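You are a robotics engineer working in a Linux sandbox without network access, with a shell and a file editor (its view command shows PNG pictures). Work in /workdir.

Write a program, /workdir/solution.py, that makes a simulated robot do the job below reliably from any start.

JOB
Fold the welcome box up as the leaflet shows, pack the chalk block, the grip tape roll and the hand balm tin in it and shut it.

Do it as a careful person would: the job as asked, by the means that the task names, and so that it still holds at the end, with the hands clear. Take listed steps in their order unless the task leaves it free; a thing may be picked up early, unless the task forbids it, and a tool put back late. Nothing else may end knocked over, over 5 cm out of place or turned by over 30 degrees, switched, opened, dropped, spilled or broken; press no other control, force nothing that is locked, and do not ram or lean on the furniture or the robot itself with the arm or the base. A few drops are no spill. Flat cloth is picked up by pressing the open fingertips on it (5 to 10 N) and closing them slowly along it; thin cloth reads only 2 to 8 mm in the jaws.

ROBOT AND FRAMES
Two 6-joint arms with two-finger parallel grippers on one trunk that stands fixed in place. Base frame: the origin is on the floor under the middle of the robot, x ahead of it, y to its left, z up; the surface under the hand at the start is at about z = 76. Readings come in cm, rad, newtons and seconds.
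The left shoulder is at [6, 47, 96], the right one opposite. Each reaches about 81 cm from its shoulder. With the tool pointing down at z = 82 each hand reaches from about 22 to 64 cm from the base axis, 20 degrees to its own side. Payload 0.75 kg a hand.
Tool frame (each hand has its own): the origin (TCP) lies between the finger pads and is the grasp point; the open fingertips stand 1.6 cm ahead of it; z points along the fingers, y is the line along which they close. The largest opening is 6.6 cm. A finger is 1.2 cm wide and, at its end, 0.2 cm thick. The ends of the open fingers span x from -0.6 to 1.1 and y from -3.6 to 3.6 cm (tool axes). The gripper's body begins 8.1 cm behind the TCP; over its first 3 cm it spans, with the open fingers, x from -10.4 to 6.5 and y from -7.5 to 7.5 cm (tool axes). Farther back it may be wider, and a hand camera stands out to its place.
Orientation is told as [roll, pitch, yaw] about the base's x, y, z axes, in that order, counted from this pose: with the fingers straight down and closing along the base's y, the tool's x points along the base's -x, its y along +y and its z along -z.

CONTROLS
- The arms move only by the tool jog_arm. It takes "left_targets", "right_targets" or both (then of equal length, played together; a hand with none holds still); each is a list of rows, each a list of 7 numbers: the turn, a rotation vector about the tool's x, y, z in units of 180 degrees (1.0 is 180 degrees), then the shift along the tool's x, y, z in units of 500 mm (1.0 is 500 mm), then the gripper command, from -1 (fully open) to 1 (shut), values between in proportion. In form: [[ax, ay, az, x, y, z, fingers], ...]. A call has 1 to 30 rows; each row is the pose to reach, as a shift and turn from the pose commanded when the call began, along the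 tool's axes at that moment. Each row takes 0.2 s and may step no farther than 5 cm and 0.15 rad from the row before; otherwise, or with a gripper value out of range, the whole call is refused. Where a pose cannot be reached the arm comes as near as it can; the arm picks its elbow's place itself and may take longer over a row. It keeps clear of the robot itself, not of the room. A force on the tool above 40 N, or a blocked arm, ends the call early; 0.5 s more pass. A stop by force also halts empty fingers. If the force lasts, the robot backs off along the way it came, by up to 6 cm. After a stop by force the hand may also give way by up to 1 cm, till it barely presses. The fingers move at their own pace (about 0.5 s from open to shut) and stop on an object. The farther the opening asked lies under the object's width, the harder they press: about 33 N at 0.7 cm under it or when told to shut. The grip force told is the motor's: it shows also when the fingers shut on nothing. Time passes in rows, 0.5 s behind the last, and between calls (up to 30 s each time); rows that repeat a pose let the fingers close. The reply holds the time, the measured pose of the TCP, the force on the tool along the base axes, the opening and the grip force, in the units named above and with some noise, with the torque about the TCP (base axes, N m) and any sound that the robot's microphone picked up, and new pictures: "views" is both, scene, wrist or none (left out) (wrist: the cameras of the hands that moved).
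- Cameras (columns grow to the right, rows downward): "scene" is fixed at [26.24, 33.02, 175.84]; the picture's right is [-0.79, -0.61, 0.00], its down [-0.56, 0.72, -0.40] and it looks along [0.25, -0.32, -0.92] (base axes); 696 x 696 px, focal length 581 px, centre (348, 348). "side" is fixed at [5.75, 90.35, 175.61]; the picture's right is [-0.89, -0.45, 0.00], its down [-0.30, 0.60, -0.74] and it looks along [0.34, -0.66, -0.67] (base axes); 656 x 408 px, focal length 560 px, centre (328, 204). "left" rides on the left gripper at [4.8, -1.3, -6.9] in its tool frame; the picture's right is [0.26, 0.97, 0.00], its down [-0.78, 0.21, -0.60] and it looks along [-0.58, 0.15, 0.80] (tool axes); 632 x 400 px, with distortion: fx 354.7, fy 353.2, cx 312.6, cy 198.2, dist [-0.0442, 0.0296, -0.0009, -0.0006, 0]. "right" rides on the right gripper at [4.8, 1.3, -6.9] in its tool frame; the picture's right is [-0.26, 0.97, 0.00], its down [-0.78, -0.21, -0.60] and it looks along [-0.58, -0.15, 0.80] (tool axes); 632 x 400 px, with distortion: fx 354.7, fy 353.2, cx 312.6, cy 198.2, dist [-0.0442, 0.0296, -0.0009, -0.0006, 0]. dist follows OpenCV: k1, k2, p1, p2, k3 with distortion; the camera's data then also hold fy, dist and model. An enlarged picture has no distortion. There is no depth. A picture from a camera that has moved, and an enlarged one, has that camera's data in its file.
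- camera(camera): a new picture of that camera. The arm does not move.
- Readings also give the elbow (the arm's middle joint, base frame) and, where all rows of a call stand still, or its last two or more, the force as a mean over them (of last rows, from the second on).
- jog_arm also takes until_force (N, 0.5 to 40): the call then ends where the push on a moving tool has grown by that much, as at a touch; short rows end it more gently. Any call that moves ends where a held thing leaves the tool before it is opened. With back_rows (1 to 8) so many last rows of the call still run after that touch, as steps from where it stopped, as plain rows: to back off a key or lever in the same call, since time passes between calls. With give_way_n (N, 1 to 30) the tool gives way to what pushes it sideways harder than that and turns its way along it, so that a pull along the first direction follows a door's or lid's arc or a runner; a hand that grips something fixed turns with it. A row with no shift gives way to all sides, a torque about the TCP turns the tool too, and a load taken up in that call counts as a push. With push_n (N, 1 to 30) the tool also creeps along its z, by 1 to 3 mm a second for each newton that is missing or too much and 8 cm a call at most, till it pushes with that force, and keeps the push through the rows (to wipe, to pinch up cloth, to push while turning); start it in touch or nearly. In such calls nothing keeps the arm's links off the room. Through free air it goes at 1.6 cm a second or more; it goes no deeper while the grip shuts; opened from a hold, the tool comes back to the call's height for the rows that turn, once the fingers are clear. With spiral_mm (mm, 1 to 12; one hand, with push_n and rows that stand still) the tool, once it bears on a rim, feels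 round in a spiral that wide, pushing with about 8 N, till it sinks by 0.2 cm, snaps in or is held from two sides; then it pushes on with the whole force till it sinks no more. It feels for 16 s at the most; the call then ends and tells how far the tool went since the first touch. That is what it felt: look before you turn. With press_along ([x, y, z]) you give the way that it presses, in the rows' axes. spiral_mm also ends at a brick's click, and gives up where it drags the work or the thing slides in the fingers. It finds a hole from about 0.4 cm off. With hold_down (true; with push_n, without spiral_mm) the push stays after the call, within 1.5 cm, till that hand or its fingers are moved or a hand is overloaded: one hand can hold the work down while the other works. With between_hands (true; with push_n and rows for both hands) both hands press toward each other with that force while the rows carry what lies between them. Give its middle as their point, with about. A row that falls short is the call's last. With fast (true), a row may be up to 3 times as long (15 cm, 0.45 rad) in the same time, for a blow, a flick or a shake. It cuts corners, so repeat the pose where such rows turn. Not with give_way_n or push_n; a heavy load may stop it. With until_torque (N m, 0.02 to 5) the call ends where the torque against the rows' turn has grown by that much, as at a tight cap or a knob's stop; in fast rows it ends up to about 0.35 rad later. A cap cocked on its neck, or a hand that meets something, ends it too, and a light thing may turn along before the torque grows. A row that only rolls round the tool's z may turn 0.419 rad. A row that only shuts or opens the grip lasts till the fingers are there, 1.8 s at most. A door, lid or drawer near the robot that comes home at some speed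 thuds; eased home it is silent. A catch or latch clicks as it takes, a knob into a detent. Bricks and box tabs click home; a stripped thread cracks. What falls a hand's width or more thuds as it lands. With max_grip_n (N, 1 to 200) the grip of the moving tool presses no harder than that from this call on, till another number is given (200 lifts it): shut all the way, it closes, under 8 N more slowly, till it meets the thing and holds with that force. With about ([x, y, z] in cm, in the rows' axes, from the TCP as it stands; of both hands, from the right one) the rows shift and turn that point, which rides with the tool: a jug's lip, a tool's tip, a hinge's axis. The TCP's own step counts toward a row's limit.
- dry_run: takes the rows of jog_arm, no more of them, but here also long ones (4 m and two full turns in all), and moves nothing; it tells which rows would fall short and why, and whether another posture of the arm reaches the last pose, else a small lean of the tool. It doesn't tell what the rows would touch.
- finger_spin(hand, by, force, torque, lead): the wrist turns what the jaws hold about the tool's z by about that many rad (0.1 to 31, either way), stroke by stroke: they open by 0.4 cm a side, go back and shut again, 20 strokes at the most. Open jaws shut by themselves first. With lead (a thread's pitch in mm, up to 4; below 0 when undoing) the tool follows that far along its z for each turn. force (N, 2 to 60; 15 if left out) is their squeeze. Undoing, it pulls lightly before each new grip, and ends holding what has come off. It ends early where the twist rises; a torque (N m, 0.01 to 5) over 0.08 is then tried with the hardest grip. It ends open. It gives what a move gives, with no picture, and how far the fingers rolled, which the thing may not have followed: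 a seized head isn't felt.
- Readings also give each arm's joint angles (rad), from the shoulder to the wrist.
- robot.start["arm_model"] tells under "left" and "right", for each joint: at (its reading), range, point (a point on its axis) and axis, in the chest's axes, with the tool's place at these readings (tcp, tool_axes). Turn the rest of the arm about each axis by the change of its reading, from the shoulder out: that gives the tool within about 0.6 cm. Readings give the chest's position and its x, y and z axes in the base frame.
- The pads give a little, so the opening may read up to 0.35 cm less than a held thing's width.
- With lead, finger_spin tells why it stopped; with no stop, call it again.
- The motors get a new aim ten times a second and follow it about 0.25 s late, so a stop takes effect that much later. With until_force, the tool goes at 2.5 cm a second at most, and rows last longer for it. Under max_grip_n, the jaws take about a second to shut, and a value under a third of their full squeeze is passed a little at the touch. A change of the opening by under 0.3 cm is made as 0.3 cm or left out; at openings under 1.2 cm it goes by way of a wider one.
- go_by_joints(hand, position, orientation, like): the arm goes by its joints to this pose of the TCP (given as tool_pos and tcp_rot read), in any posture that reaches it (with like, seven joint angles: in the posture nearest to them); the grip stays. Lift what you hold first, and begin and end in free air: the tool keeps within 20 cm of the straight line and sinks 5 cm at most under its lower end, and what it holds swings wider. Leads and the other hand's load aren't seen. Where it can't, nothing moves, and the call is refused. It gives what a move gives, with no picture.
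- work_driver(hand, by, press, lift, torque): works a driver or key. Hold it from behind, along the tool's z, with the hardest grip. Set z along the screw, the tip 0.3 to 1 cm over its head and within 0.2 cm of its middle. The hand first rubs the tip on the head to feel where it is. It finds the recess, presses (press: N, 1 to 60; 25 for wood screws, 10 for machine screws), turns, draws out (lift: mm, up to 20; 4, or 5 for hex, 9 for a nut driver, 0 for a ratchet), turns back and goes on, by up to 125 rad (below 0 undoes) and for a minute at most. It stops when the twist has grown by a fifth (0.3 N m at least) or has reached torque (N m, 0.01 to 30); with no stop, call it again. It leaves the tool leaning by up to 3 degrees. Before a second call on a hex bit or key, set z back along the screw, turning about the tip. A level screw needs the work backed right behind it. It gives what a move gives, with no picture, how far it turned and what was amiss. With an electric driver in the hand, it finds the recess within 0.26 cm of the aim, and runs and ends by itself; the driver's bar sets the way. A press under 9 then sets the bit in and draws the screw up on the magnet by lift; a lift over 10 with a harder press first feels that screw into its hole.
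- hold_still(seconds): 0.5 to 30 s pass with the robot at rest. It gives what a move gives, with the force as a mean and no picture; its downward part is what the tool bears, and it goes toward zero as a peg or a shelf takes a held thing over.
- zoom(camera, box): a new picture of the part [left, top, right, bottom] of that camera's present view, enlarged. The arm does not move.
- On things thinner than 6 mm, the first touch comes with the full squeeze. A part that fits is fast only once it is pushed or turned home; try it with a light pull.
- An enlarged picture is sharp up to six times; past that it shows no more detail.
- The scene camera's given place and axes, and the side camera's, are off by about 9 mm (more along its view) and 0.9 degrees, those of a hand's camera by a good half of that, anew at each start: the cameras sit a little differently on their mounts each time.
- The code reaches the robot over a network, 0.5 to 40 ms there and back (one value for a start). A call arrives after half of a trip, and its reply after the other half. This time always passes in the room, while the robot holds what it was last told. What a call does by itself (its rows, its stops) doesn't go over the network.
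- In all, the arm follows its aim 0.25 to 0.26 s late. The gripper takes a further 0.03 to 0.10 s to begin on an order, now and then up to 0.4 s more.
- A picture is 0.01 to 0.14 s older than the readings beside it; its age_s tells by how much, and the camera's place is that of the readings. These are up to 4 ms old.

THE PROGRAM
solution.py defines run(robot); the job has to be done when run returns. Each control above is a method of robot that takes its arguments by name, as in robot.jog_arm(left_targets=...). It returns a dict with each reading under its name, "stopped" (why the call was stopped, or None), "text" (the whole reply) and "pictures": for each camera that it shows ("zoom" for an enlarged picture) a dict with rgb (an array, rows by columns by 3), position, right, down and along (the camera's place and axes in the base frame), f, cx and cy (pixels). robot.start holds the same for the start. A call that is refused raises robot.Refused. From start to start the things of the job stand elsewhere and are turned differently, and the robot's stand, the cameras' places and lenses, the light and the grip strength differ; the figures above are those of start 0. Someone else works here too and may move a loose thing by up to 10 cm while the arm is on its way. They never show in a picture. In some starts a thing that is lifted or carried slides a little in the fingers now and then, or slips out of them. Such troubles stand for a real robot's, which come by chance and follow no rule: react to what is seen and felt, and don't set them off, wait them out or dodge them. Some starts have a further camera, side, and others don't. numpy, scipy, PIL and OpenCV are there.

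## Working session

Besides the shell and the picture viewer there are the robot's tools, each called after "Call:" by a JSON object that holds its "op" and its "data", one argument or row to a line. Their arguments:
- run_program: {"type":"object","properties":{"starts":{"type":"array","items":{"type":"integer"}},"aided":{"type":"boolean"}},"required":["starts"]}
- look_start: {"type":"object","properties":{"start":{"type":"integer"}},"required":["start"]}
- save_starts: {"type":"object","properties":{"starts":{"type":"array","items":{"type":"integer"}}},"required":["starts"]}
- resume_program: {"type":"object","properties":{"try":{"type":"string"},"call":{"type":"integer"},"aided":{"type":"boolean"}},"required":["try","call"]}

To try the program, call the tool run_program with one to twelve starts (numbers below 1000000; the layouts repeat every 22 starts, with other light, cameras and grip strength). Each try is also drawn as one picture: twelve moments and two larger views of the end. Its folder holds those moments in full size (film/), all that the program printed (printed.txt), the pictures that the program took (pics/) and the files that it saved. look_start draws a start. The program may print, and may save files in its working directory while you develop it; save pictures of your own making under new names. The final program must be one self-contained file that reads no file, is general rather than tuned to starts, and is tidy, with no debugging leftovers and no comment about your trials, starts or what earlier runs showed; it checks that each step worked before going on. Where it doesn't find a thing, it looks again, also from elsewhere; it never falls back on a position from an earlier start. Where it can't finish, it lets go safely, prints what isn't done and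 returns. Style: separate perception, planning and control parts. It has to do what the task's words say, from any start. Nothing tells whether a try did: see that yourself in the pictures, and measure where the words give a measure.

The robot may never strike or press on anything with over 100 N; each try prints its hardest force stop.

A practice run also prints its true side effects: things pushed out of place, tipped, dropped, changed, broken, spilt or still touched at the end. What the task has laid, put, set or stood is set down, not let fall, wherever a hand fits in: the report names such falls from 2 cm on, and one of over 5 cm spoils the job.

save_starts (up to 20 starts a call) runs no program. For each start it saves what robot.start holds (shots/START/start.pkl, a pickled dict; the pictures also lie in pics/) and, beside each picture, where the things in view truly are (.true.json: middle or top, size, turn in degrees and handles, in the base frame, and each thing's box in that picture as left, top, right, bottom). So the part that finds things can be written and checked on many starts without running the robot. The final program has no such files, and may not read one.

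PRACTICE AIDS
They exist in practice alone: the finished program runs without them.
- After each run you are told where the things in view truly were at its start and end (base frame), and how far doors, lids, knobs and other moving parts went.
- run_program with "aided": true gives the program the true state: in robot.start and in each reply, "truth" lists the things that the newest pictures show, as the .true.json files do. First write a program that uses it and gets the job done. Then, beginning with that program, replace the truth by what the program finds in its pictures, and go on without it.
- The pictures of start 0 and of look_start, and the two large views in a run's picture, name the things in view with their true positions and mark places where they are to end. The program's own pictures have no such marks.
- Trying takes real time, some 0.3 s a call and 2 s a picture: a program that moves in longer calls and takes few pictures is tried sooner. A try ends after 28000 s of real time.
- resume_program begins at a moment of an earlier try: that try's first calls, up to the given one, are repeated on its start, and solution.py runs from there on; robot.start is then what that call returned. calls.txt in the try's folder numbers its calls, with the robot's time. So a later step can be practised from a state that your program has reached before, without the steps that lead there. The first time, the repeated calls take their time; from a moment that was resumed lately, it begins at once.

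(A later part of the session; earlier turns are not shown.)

```bash
cd /workdir; ls; wc -l *.py
```

```text
a_geo.py
b_see.py
b_see_old.py
c_plan.py
cal0.py
d_hand.py
dev.py
e.py
e_job.py
fit0.py
fitarm.py
geo.py
lg.sh
lib0.py
lib1.py
mk.py
mk.sh
montage.py
pics
plot.py
rect.py
runs
shots
solution.py
start0
sub.py
t_find.py
t_log.py
t_obs.py
t_plan.py
t_see.py
top.py
v
   292 a_geo.py
   354 b_see.py
   292 b_see_old.py
   251 c_plan.py
    32 cal0.py
   123 d_hand.py
   112 dev.py
     8 e.py
   144 e_job.py
    68 fit0.py
    51 fitarm.py
   108 geo.py
    85 lib0.py
   127 lib1.py
     8 mk.py
    17 montage.py
    12 plot.py
    19 rect.py
  1293 solution.py
     2 sub.py
     6 t_find.py
    14 t_log.py
     7 t_obs.py
    10 t_plan.py
    18 t_see.py
    11 top.py
  3464 total
```

```bash
cd /workdir; cat a_geo.py c_plan.py
```

```text
"""Fold the welcome box, pack the chalk block, the grip tape roll and the hand balm tin, and shut it."""
import itertools
import math

import cv2
import numpy as np
from scipy.spatial.transform import Rotation

# ----------------------------------------------------------------------------------------------
# Geometry (cm, degrees unless a name says otherwise)
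# ----------------------------------------------------------------------------------------------

UP = np.array([0.0, 0.0, 1.0])
TABLE = 76.0
CARD = 0.3


class Trouble(Exception):
    """A step can't be done."""


def sind(a):
    return math.sin(math.radians(a))


def cosd(a):
    return math.cos(math.radians(a))


def atan2d(y, x):
    return math.degrees(math.atan2(y, x))


def wrap(a):
    return (a + 180) % 360 - 180


def norm(v):
    return float(np.linalg.norm(v))


def unit(v):
    return np.asarray(v, float) / norm(v)


def heading(a):
    return np.array([cosd(a), sind(a), 0.0])


def turn(vector):
    return cv2.Rodrigues(np.array(vector, float))[0]


def turn_vector(matrix):
    return Rotation.from_matrix(matrix).as_rotvec()


def about(axis, degrees):
    return turn(np.asarray(axis, float) * math.radians(degrees))


def axes_from(z, x):
    z = unit(z)
    x = unit(np.asarray(x, float) - z * (z @ x))
    return np.column_stack([x, np.cross(z, x), z])


def within(polygon, points):
    """Which of the points lie inside the polygon."""
    a = np.asarray(polygon, float)
    b = np.roll(a, -1, 0)
    x, y = points[:, :1], points[:, 1:2]
    rise = np.where(b[:, 1] == a[:, 1], 1.0, b[:, 1] - a[:, 1])
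    crossed = ((a[:, 1] > y) != (b[:, 1] > y)) & (x < a[:, 0] + (y - a[:, 1]) * (b[:, 0] - a[:, 0]) / rise)
    return crossed.sum(1) % 2 == 1


# ----------------------------------------------------------------------------------------------
# Model of the box: x to its right, y towards the lid, the origin under the middle of the base
# ----------------------------------------------------------------------------------------------

def mirrored(half):
    return half + [(-x, y) for x, y in reversed(half)]


def blank_pattern():
    """name: (parent, middle of its crease, the way outward, outline), as the blank lies flat."""
    panels = {
        'base': (None, None, None, mirrored([(8.65, -7.16), (8.65, 7.16)])),
        'front': ('base', (0, -7.16), (0, -1), mirrored([(8.8, -7.16), (8.8, -11.47)])),
        'top': ('front', (0, -11.47), (0, -1), mirrored([(8.4, -11.47), (8.4, -12.14)])),
        'inner': ('top', (0, -12.14), (0, -1), mirrored(
            [(8.4, -12.14), (8.1, -16.22), (6.5, -16.22), (6.33, -16.52), (3.2, -16.52), (3.05, -16.22)])),
        'back': ('base', (0, 7.16), (0, 1), mirrored([(8.65, 7.16), (8.65, 11.47)])),
        'lid': ('back', (0, 11.47), (0, 1), mirrored([(8.3, 11.47), (8.3, 24.8)])),
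        'flap': ('lid', (0, 24.8), (0, 1), mirrored([(7.73, 24.8), (6.58, 28.26)])),
    }
    right = {
        'side': ('base', (8.65, 0), (1, 0), [(8.65, -6.9), (12.96, -6.9), (12.96, 6.9), (8.65, 6.9)]),
        'front ear': ('side', (10.9, -6.83), (0, -1),
                      [(9.0, -6.83), (9.0, -12.39), (11.77, -12.39), (12.78, -10.4), (12.78, -6.83)]),
        'back ear': ('side', (10.9, 6.83), (0, 1),
                     [(9.0, 6.83), (9.0, 11.85), (11.8, 11.85), (12.78, 9.85), (12.78, 6.83)]),
        'wing': ('lid', (8.22, 19), (1, 0), [(8.22, 24.05), (11.73, 22.75), (11.73, 15.9), (11.02, 14.55),
                                            (10.33, 13.46), (9.66, 12.73), (8.95, 12.23), (8.22, 12.1)]),
    }
    for side, s in (('left ', -1), ('right ', 1)):
        for name, (parent, (hx, hy), (ox, oy), outline) in right.items():
            parent = side + parent if parent == 'side' else parent
            panels[side + name] = (parent, (s * hx, hy), (s * ox, oy), [(s * x, y) for x, y in outline])
    return panels


PANELS = blank_pattern()
FLAPS = [name for name in PANELS if name != 'base']


def lineage(name):
    """The flaps whose creases carry this panel, itself included."""
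    return [] if name == 'base' else lineage(PANELS[name][0]) + [name]


def carried_by(flaps):
    return [name for name in PANELS if set(flaps) & set(lineage(name))]


class Box:
    """Where the blank lies and how far each crease is bent (0 is flat, 90 is done)."""

    def __init__(self, x, y, yaw, angles=None):
        self.origin, self.yaw = np.array([x, y, TABLE]), float(yaw)
        self.axes = about(UP, yaw)
        self.angles = {**dict.fromkeys(FLAPS, 0.0), **(angles or {})}
        self._placings = {'base': (self.axes, self.origin)}

    @property
    def height(self):
        return max(self.on(name, x, y)[2] for name, panel in PANELS.items() for x, y in panel[3]) + CARD / 2

    def bent(self, angles):
        return Box(*self.origin[:2], self.yaw, {**self.angles, **angles})

    def moved(self, x, y, yaw):
        return Box(x, y, yaw, self.angles)

    def at(self, x, y, z=0.0):
        return self.origin + self.axes @ np.array([x, y, z], float)

    def placing(self, name):
        """The rotation and the shift that take a point of the flat pattern into the base frame."""
        if name not in self._placings:
            parent, crease, outward, _ = PANELS[name]
            axes, shift = self.placing(parent)
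            fold = about([outward[1], -outward[0], 0], self.angles[name])
            pivot = np.array([*crease, CARD / 2])
            self._placings[name] = axes @ fold, shift + axes @ (pivot - fold @ pivot)
        return self._placings[name]

    def on(self, name, x, y, z=CARD / 2):
        axes, shift = self.placing(name)
        return shift + axes @ np.array([x, y, z], float)

    def crease(self, name):
        """A flap's crease: its middle, its axis, and the way that the flap points when it is unbent."""
        parent, crease, outward, _ = PANELS[name]
        axes, _ = self.placing(parent)
        return self.on(parent, *crease), axes @ [outward[1], -outward[0], 0], axes @ [*outward, 0]


# ----------------------------------------------------------------------------------------------
# Model of an arm. A pose is that of the point between the fingertips, where they truly are.
# ----------------------------------------------------------------------------------------------

DOWN = np.diag([-1.0, 1.0, -1.0])
TIP = np.array([0.27, 0.0, 1.6])
OPEN = 6.6


def spin_y(a):
    c, s = math.cos(a), math.sin(a)
    return np.array([[c, 0, s], [0, 1, 0], [-s, 0, c]])


def spin_z(a):
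    c, s = math.cos(a), math.sin(a)
    return np.array([[c, -s, 0], [s, c, 0], [0, 0, 1]])


def picture_pose(picture):
    left, _, right = np.linalg.svd(np.column_stack([picture['right'], picture['down'], picture['along']]))
    return np.array(picture['position'], float), left @ right


class ArmModel:
    """Kinematics of one arm, with the errors of its joint zeros, of its foot and of its camera mount."""

    UPPER, KINK, FORE, HAND = math.hypot(30, 6), math.atan2(6, 30), 30.0, 20.0
    STIFFNESS = np.array([77.0, 130.0, 300.0, 50.0, 60.0, 40.0])  # N m / rad
    WORK = np.array([42.0, 10.0, TABLE])

    def __init__(self, hand, start):
        given = start['arm_model'][hand]
        self.hand, self.side = hand, -1 if hand == 'left' else 1
        self.shoulder = np.array([6.0, -47.0 * self.side, 96.0])
        self.range = np.delete(np.array(given['range'], float), 2, 0)
        self.error = np.zeros(18)
        tcp, axes = self.read_pose(start)
        place, view = picture_pose(start['pictures'][hand])
        self.mount = axes.T @ (place - tcp), axes.T @ view

    def read_pose(self, reply):
        axes = Rotation.from_euler('xyz', reply[self.hand + '_tcp_rot']).as_matrix() @ DOWN
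        return np.array(reply[self.hand + '_tool_pos'], float), axes

    def read_joints(self, reply):
        told = np.delete(np.array(reply[self.hand + '_joint angles'], float), 2)
        finer = self.nominal_joints(*self.read_pose(reply), near=told)
        return finer if finer is not None and np.abs(finer - told).max() < 0.01 else told

    def picture_joints(self, picture, reply):
        """The joints at the moment of a picture, which was taken at about these readings."""
        place, view = picture_pose(picture)
        axes, near = view @ self.mount[1].T, self.read_joints(reply)
        finer = self.nominal_joints(place - axes @ self.mount[0], axes, near)
        return near if finer is None else finer

    def nominal(self, q):
        swing = spin_z(self.side * q[0])
        fore = swing @ spin_y(q[1] + q[2])
        axes = fore @ spin_z(self.side * q[3]) @ spin_y(q[4]) @ spin_z(self.side * q[5])
        elbow = self.shoulder + self.UPPER * (swing @ spin_y(q[1] + self.KINK))[:, 2]
        return elbow + self.FORE * fore[:, 2] + self.HAND * axes[:, 2], axes

    def nominal_joints(self, tcp, axes, near=None):
        wrist = tcp - self.HAND * axes[:, 2] - self.shoulder
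        bend = (wrist @ wrist - self.UPPER ** 2 - self.FORE ** 2) / (2 * self.UPPER * self.FORE)
        if abs(bend) > 1:
            return None
        swing, elbow = math.atan2(wrist[1], wrist[0]), math.acos(bend)
        lift = (math.atan2(math.hypot(*wrist[:2]), wrist[2])
                - math.atan2(self.FORE * math.sin(elbow), self.UPPER + self.FORE * math.cos(elbow)))
        m = (spin_z(swing) @ spin_y(lift + elbow)).T @ axes
        q = np.array([self.side * swing, lift - self.KINK, elbow + self.KINK, self.side * math.atan2(m[1, 2], m[0, 2]),
                      math.acos(np.clip(m[2, 2], -1, 1)), self.side * math.atan2(m[2, 1], -m[2, 0])])
        return q if near is None else near + (q - near + np.pi) % (2 * np.pi) - np.pi

    def tool(self, q, error=None):
        error = self.error if error is None else error
        tcp, axes = self.nominal(q + error[:6])
        foot = turn(error[9:12])
        return foot @ (tcp - self.WORK) + self.WORK + error[6:9], foot @ axes

    def tip(self, q):
        tcp, axes = self.tool(q)
        return tcp + axes @ TIP, axes

    def camera(self, q, error):
        tcp, axes = self.tool(q, error)
        return tcp + axes @ (self.mount[0] + error[12:15]), axes @ self.mount[1] @ turn(error[15:18])

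    def joints(self, tip, axes, near=None):
        """The readings at which the fingertips truly have this pose, or None."""
        foot = turn(self.error[9:12]).T
        tcp = foot @ (tip - axes @ TIP - self.WORK - self.error[6:9]) + self.WORK
        q = self.nominal_joints(tcp, foot @ axes, None if near is None else near + self.error[:6])
        return None if q is None else q - self.error[:6]

    def margin(self, q):
        """How far the nearest joint is from its end, or the elbow from straight (rad)."""
        if q is None:
            return -1.0
        return min((q - self.range[:, 0]).min(), (self.range[:, 1] - q).min(), q[2] - self.KINK - 0.2, q[4] - 0.1)

    def slack(self, q):
        """How far each joint sags under the arm's weight, and the half width of its dead band (rad)."""
        along = self.nominal(q)[1][:, 2] @ heading(math.degrees(self.side * q[0]))
        fore = math.sin(q[1] + q[2]) + 0.35 * along
        upper = 0.55 * math.sin(q[1] + self.KINK) + 0.45 * fore
        return (np.array([0, 0.0018 - 0.0348 * upper, -0.0038 - 0.0022 * fore, 0, 0, 0]),
                np.array([0.0026, 0.0064 + 0.0175 * upper, 0.0089 - 0.0013 * fore, 0.0031, 0.0041, 0.0028]))

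    def jacobian(self, q):
        """The fingertips' shift (cm) for each joint's turn (rad)."""
        def tip(joints):
            tcp, axes = self.nominal(joints)
            return tcp + axes @ TIP
        return np.column_stack([(tip(q + step) - tip(q)) / 1e-4 for step in 1e-4 * np.eye(6)])

    def wind_up(self, q, force):
        """How far the joints' aims have to lead for the fingertips to push with this force (N)."""
        return self.jacobian(q).T @ force / 100 / self.STIFFNESS if np.any(force) else np.zeros(6)


# ----------------------------------------------------------------------------------------------
# Planning
# ----------------------------------------------------------------------------------------------

class Step:
    """A pose of the fingertips, with the opening asked for and the force that they are to push with."""

    def __init__(self, tip, axes, opening=None, force=(0.0, 0.0, 0.0)):
        self.tip, self.axes, self.opening, self.force = np.array(tip, float), axes, opening, np.array(force, float)

    def shifted(self, shift, opening=None):
        return Step(self.tip + shift, self.axes, self.opening if opening is None else opening)

    def turned(self, pivot, axis, degrees):
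        rotation = about(axis, degrees)
        return Step(pivot + rotation @ (self.tip - pivot), rotation @ self.axes, self.opening, self.force)

    def using(self, opening=None, force=None):
        return Step(self.tip, self.axes, self.opening if opening is None else opening,
                    self.force if force is None else force)


def ease(model, steps):
    """How far the arm stays from its limits (rad) along the steps; below 0 where it can't follow them."""
    least, q = np.inf, None
    for step in steps:
        q = model.joints(step.tip, step.axes, q)
        least = min(least, model.margin(q))
        if least < 0:
            break
    return least


def easiest(model, plans):
    """Of choices, each with its steps, the first that leaves the arm room to spare, or else the most room."""
    merits = {choice: min(ease(model, steps), 0.3) for choice, steps in plans.items()}
    best = max(merits, key=merits.get)
    if merits[best] < 0:
        raise Trouble('the %s arm cannot reach' % model.hand)
    return best


def view_from(model, target, twist, distance, lean=0.0, roll=0.0, lowest=TABLE + 9):
    """A pose from which the hand's camera sees the target past its fingers; twist 0 looks away from the shoulder."""
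    outward = unit((target - model.shoulder) * [1, 1, 0])
    axes = about(UP, atan2d(outward[1], outward[0]) + twist) @ about([1, 0, 0], roll) @ about([0, 1, 0], lean) @ DOWN
    sight = axes @ model.mount[1] @ unit([0.0, -0.15, 1.0])
    tip = target - distance * sight + axes @ (TIP - model.mount[0])
    tip = np.maximum(tip, [30, -np.inf, max(lowest, TABLE + 9)])
    for _ in range(40):
        if ease(model, [Step(tip, axes)]) > 0.1:
            return Step(tip, axes, OPEN)
        tip = tip - unit((tip - model.shoulder) * [1, 1, 0])
    return None


def slide_route(clutter, box, goal, shoulder):
    """Places of the box on a way to about the goal, on which it keeps off the clutter as well as it can."""
    def apart(point):
        return np.square(TableMap.PLACES - point[:2]).sum(2)

    yaws = box.yaw + wrap(goal.yaw - box.yaw) * np.clip(np.linspace(-0.2, 1.1, 16), 0, 1)
    costs, too_far = [1e4 * apart(box.origin)], 20 * np.maximum(np.sqrt(apart(shoulder)) - 53, 0) ** 2
    for yaw in yaws:
        shape = cv2.blur(TableMap.stamp(box.moved(0, 0, yaw)).astype('f4'), (7, 7))
        reached = costs[-1]
        for axis in (0, 1):
            reached = np.min([np.roll(reached, step, axis) + 0.5 * step ** 2 for step in range(-8, 9)], 0)
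        costs.append(reached + too_far + 0.5 * cv2.filter2D(clutter, -1, shape, borderType=cv2.BORDER_REPLICATE))
    route, pull = [goal], 40.0
    for cost, yaw in zip(costs[::-1], yaws[::-1]):
        cell = np.unravel_index((cost + pull * apart(route[-1].origin)).argmin(), cost.shape)
        route.append(box.moved(*TableMap.PLACES[cell], yaw))
        pull = 0.5 / TableMap.CELL ** 2
    return route[:0:-1]


class Jaws:
    """Poses of jaws that close across a crease; the hand faces either way along it and may lean that way."""

    def __init__(self, box, name, facing, lean=0.0, along=0.0):
        pivot, self.axis, self.out = box.crease(name)
        self.pivot, self.rise = pivot + along * self.axis, np.cross(self.axis, self.out)
        self.facing, self.lean = facing, lean

    def towards(self, angle):
        """The way that the flap points when it is bent by this angle."""
        return self.out * cosd(angle) + self.rise * sind(angle)

    def middle(self, out, up, angle, opening, force=(0, 0, 0)):
        """The jaws, parallel to a flap at this angle, with the middle between the tips here."""
        tip = self.pivot + out * self.out + up * self.rise + 0.57 * abs(sind(self.lean)) * self.towards(angle)
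        axes = axes_from(-self.towards(angle), self.facing * self.axis) @ about([0, 1, 0], self.lean)
        return Step(tip, axes, opening, force)

    def inner(self, out, up, angle, gap, opening=None, force=(0, 0, 0)):
        """The same with the inner fingertip here and the outer one a gap away."""
        step = self.middle(out, up, angle, gap if opening is None else opening, force)
        step.tip += gap / 2 * self.towards(angle - 90)
        return step


LEVEL = 90 - atan2d(CARD, OPEN)
STEEPEST, FIRM, LIGHT = 43.0, 15.0, 8.0


class Flap:
    """A flap seen along its crease."""

    def __init__(self, name, width):
        self.name, self.width = name, width

    def point(self, angle, radius=None, outside=0.0):
        """How far out from the crease and up a point of the flap is: its edge, unless a radius is given."""
        along = heading(angle)[:2]
        return (self.width if radius is None else radius) * along + outside * np.array([along[1], -along[0]])


SHAPES = {name: Flap(name, width) for name, width in (
    ('left side', 4.31), ('right side', 4.31), ('left wing', 3.51), ('right wing', 3.51), ('flap', 3.46), ('top', 4.75),
    ('front', 4.46))}


def pinch(jaws, flap, start, overhang=0.0, top=57.0):
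    """The jaws squeeze a flat flap between its edge and the card behind the crease, and roll over the inner tip.
    Returns the steps down to the card, and the steps of the stroke by the flap's angle."""
    out, deep = flap.point(start)
    behind, low = OPEN - 0.15 - out - overhang, CARD / 2
    push, inner, stroke = -FIRM * (UP + 0.25 * jaws.out), -behind - 0.45, {}
    for angle in np.arange(start, top + 1, 3.0):
        out, up = flap.point(angle) + (behind, 0)
        gap = math.sqrt(out ** 2 + up ** 2 - deep ** 2)
        roll = atan2d(up, out) - atan2d(deep, gap)
        stroke[angle] = jaws.inner(inner - 0.01 * (angle - start), low + 0.2 * sind(roll), LEVEL + 0.3 + roll, gap, force=push)
    return [jaws.inner(inner + 0.8, low + 1.5, LEVEL - 1.5, OPEN), jaws.inner(inner + 0.7, low + 0.2, LEVEL - 1.5, OPEN),
            jaws.inner(inner, low + 0.17, LEVEL - 1.5, OPEN), jaws.inner(inner, low, LEVEL - 0.5, OPEN, force=push / 2),
            jaws.inner(inner, low, LEVEL, OPEN, force=push)], stroke


def sweep(jaws, flap, start, top):
    """The inner tip stays on the card behind the crease while the outer finger bends a raised flap on.
    Returns the steps down to the card, and the steps of the stroke by the flap's angle."""
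    def face(angle, radius=None):
        return flap.point(angle, radius, CARD / 2) - (0, CARD / 2)

    def rolled(angle, deep):
        """The roll at which the outer tip reaches so far past the flap's edge."""
        out, up = face(angle) + (anchor, 0)
        on_edge = atan2d(up, out) - math.degrees(math.asin(min(deep / math.hypot(out, up), 1)))
        if on_edge + 90 < angle or math.hypot(out, up) < deep:
            return atan2d(up - deep * sind(angle), out - deep * cosd(angle))
        return on_edge

    out, up = face(start)
    deep, stroke = min(0.62 * flap.width, up), {}
    anchor = min(math.sqrt((OPEN - 0.45) ** 2 + deep ** 2 - up ** 2) - out, flap.width + 0.3)
    for angle in np.linspace(start, min(top, 146), math.ceil((min(top, 146) - start) / 4) + 1):
        out, up = face(angle) + (anchor, 0)
        rolling = rolled(angle, deep)
        roll = min(max(rolling, min(angle - 68, rolled(angle, 0.42 * flap.width))), STEEPEST)
        gap = room = out * cosd(roll) + up * sind(roll)
        if roll + 90 < angle:
            gap = (out * sind(angle) - up * cosd(angle)) / sind(angle - roll)
        if gap < 1.3 or room < 0.25 or (rolling > STEEPEST and angle - roll < 62):
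            break
        wedged = np.clip((70 - angle + roll) / 30, 0, 1)
        press = FIRM - 3 * (1 - wedged)
        stroke[angle] = jaws.inner(-anchor, CARD / 2 + 0.2 * sind(roll), 90 + roll, gap, gap - 0.5 * wedged, -press * UP)
        if len(stroke) == 1:
            down = jaws.inner(-anchor, CARD / 2, 90 + roll, OPEN, force=-press * UP)
        reached, outer = angle, gap * heading(roll)[:2] - (anchor, 0)
    if 137 < reached < top - 10:
        radius = min((outer - face(reached, 0)) @ heading(reached)[:2], flap.width - 0.8)
        for angle in np.linspace(reached, top, math.ceil((top - reached) / 3) + 1)[1:]:
            share = min((angle - reached) / 15, 1)
            inner = np.array([-anchor - share * (flap.width + 1.2 - anchor), 0.1 + 0.6 * share])
            across = face(angle, radius) - inner
            stroke[angle] = jaws.inner(inner[0], inner[1] + CARD / 2, 90 + atan2d(across[1], across[0]), norm(across),
                                       force=-min(20 / radius, FIRM) * UP)
    return [down.shifted(-5.5 * down.axes[:, 2]), down.shifted(0.3 * UP), down], stroke


def hooking(jaws, start):
    """The jaws hold the inner wall and stand it up while they press the soft strip before it flat, so that its own
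    crease gives; then they let the strip rise. Returns the steps up to the hold, and those of the stroke."""
    def holding(strip, angle, press):
        out, up, _ = 0.67 * heading(strip) + 1.3 * heading(angle)
        return jaws.middle(out, up, angle, 0, -press * UP)

    first = max(start, 52)
    out, up, _ = 3.3 * heading(start) - 1.4 * heading(first)
    around = jaws.middle(out, up, first, 2.2)
    stages = [(first, first, 0), (5, first, 15), (5, 75, 20), (10, 98, 20), (45, 98, 3), (90, 138, 2), (45, 90, 0)]
    return [around.shifted(4.5 * jaws.towards(first)), around], [holding(*stage) for stage in stages]


def rolling_over(box, facing):
    """The back of the inner finger, then its tip, takes the inner wall down over the ears, while the outer finger
    closes in on the front wall."""
    jaws, names, steps = Jaws(box, 'front', facing), ('front', 'top', 'inner'), []
    first = [box.angles[name] for name in names]
    stages = np.array([first, [63, 61, 58], [76, 74, 72], [90, 90, 90]])
    for angle in np.linspace(sum(first), 270, 24):
        bent = box.bent({name: np.interp(angle, stages.sum(1), column) for name, column in zip(names, stages.T)})
        edge, corner = (bent.on(*place) - jaws.pivot for place in (('inner', 0, -16.22, 0), ('front', 0, -11.6, 0)))
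        roll = np.interp(angle, [155, 200], [38, 0])
        tip = edge - 1.1 * jaws.towards(max(angle, 150)) + np.interp(angle, [160, 200], [0.2, 0]) * jaws.towards(roll)
        gap = min((corner - tip) @ jaws.out + 1.5 * np.clip(tip[2] - corner[2] + 1.5, 0, 1), OPEN) if roll < 10 else 5.5
        drift, press = np.interp(angle, [sum(first), 190], [0, 1.5]), np.interp(angle, [sum(first), 160, 230, 270], [0, 5, 5, 0])
        steps.append(jaws.inner(tip @ jaws.out - drift, tip[2], 90 + roll, gap, force=-press * UP))
    above = jaws.towards(60)
    return [steps[0].shifted(3 * above), steps[0].shifted(0.6 * above)], steps


def towing(route, name, facing):
    """The jaws shut on an upright wall and take the box along the route."""
    held = [Jaws(box, name, facing).middle(0, 1.2, 90, 0) for box in route]
    around = Jaws(route[0], name, facing).middle(2.15 * cosd(route[0].angles[name]), 1.4, 90, 5.0)
    return [around.shifted(5 * UP), around], held, [held[-1].using(3.0), held[-1].shifted(5 * UP, 3.0)]


def ear_sweep(box, name, facing, start, top):
    """One tip stays on the base beside the side wall while the other finger carries an ear round towards it.
    Returns the steps down to the card, and the steps of the stroke by the ear's angle."""
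    pivot, axis, out = box.crease(name)
    hinge = pivot + 1.9 * axis * np.sign(axis[2])
    inward = unit(np.cross(axis, out) * [1, 1, 0])
    anchor, lean, half_width = np.array([-4.2, 2.1]), 6.0, 1.2

    def pose(finger, force):
        way = unit(finger - anchor)
        across, gap = way[0] * out + way[1] * inward, norm(finger - anchor) + 4.1 * sind(lean)
        closing = across * cosd(lean) + UP * sind(lean)
        tip = (hinge + anchor[0] * out + anchor[1] * inward) * [1, 1, 0] + (TABLE + CARD) * UP + gap / 2 * closing
        return Step(tip, axes_from(across * sind(lean) - UP * cosd(lean), facing * np.cross(UP, across)), gap, force)

    def finger_at(angle, clear):
        along, normal = np.array([cosd(angle), sind(angle)]), np.array([sind(angle), -cosd(angle)])
        for radius in np.arange(3.4, 0.5, -0.05):
            finger = radius * along
            for _ in range(3):
                finger = radius * along + (CARD / 2 + clear + half_width * abs(unit(finger - anchor) @ along)) * normal
            if norm(finger - anchor) < OPEN - 0.45:
                break
        return finger

    down = pose(finger_at(start, 0.6), (0, 0, 0))
    stroke = {angle: pose(finger_at(angle, 0), -LIGHT * UP) for angle in np.linspace(start, top, math.ceil((top - start) / 5) + 1)}
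    stroke = {angle: step for angle, step in stroke.items() if step.opening > 1.3}
    return [down.shifted(-5.5 * down.axes[:, 2]), down.shifted(0.3 * UP), down.using(force=-LIGHT * UP)], stroke
```

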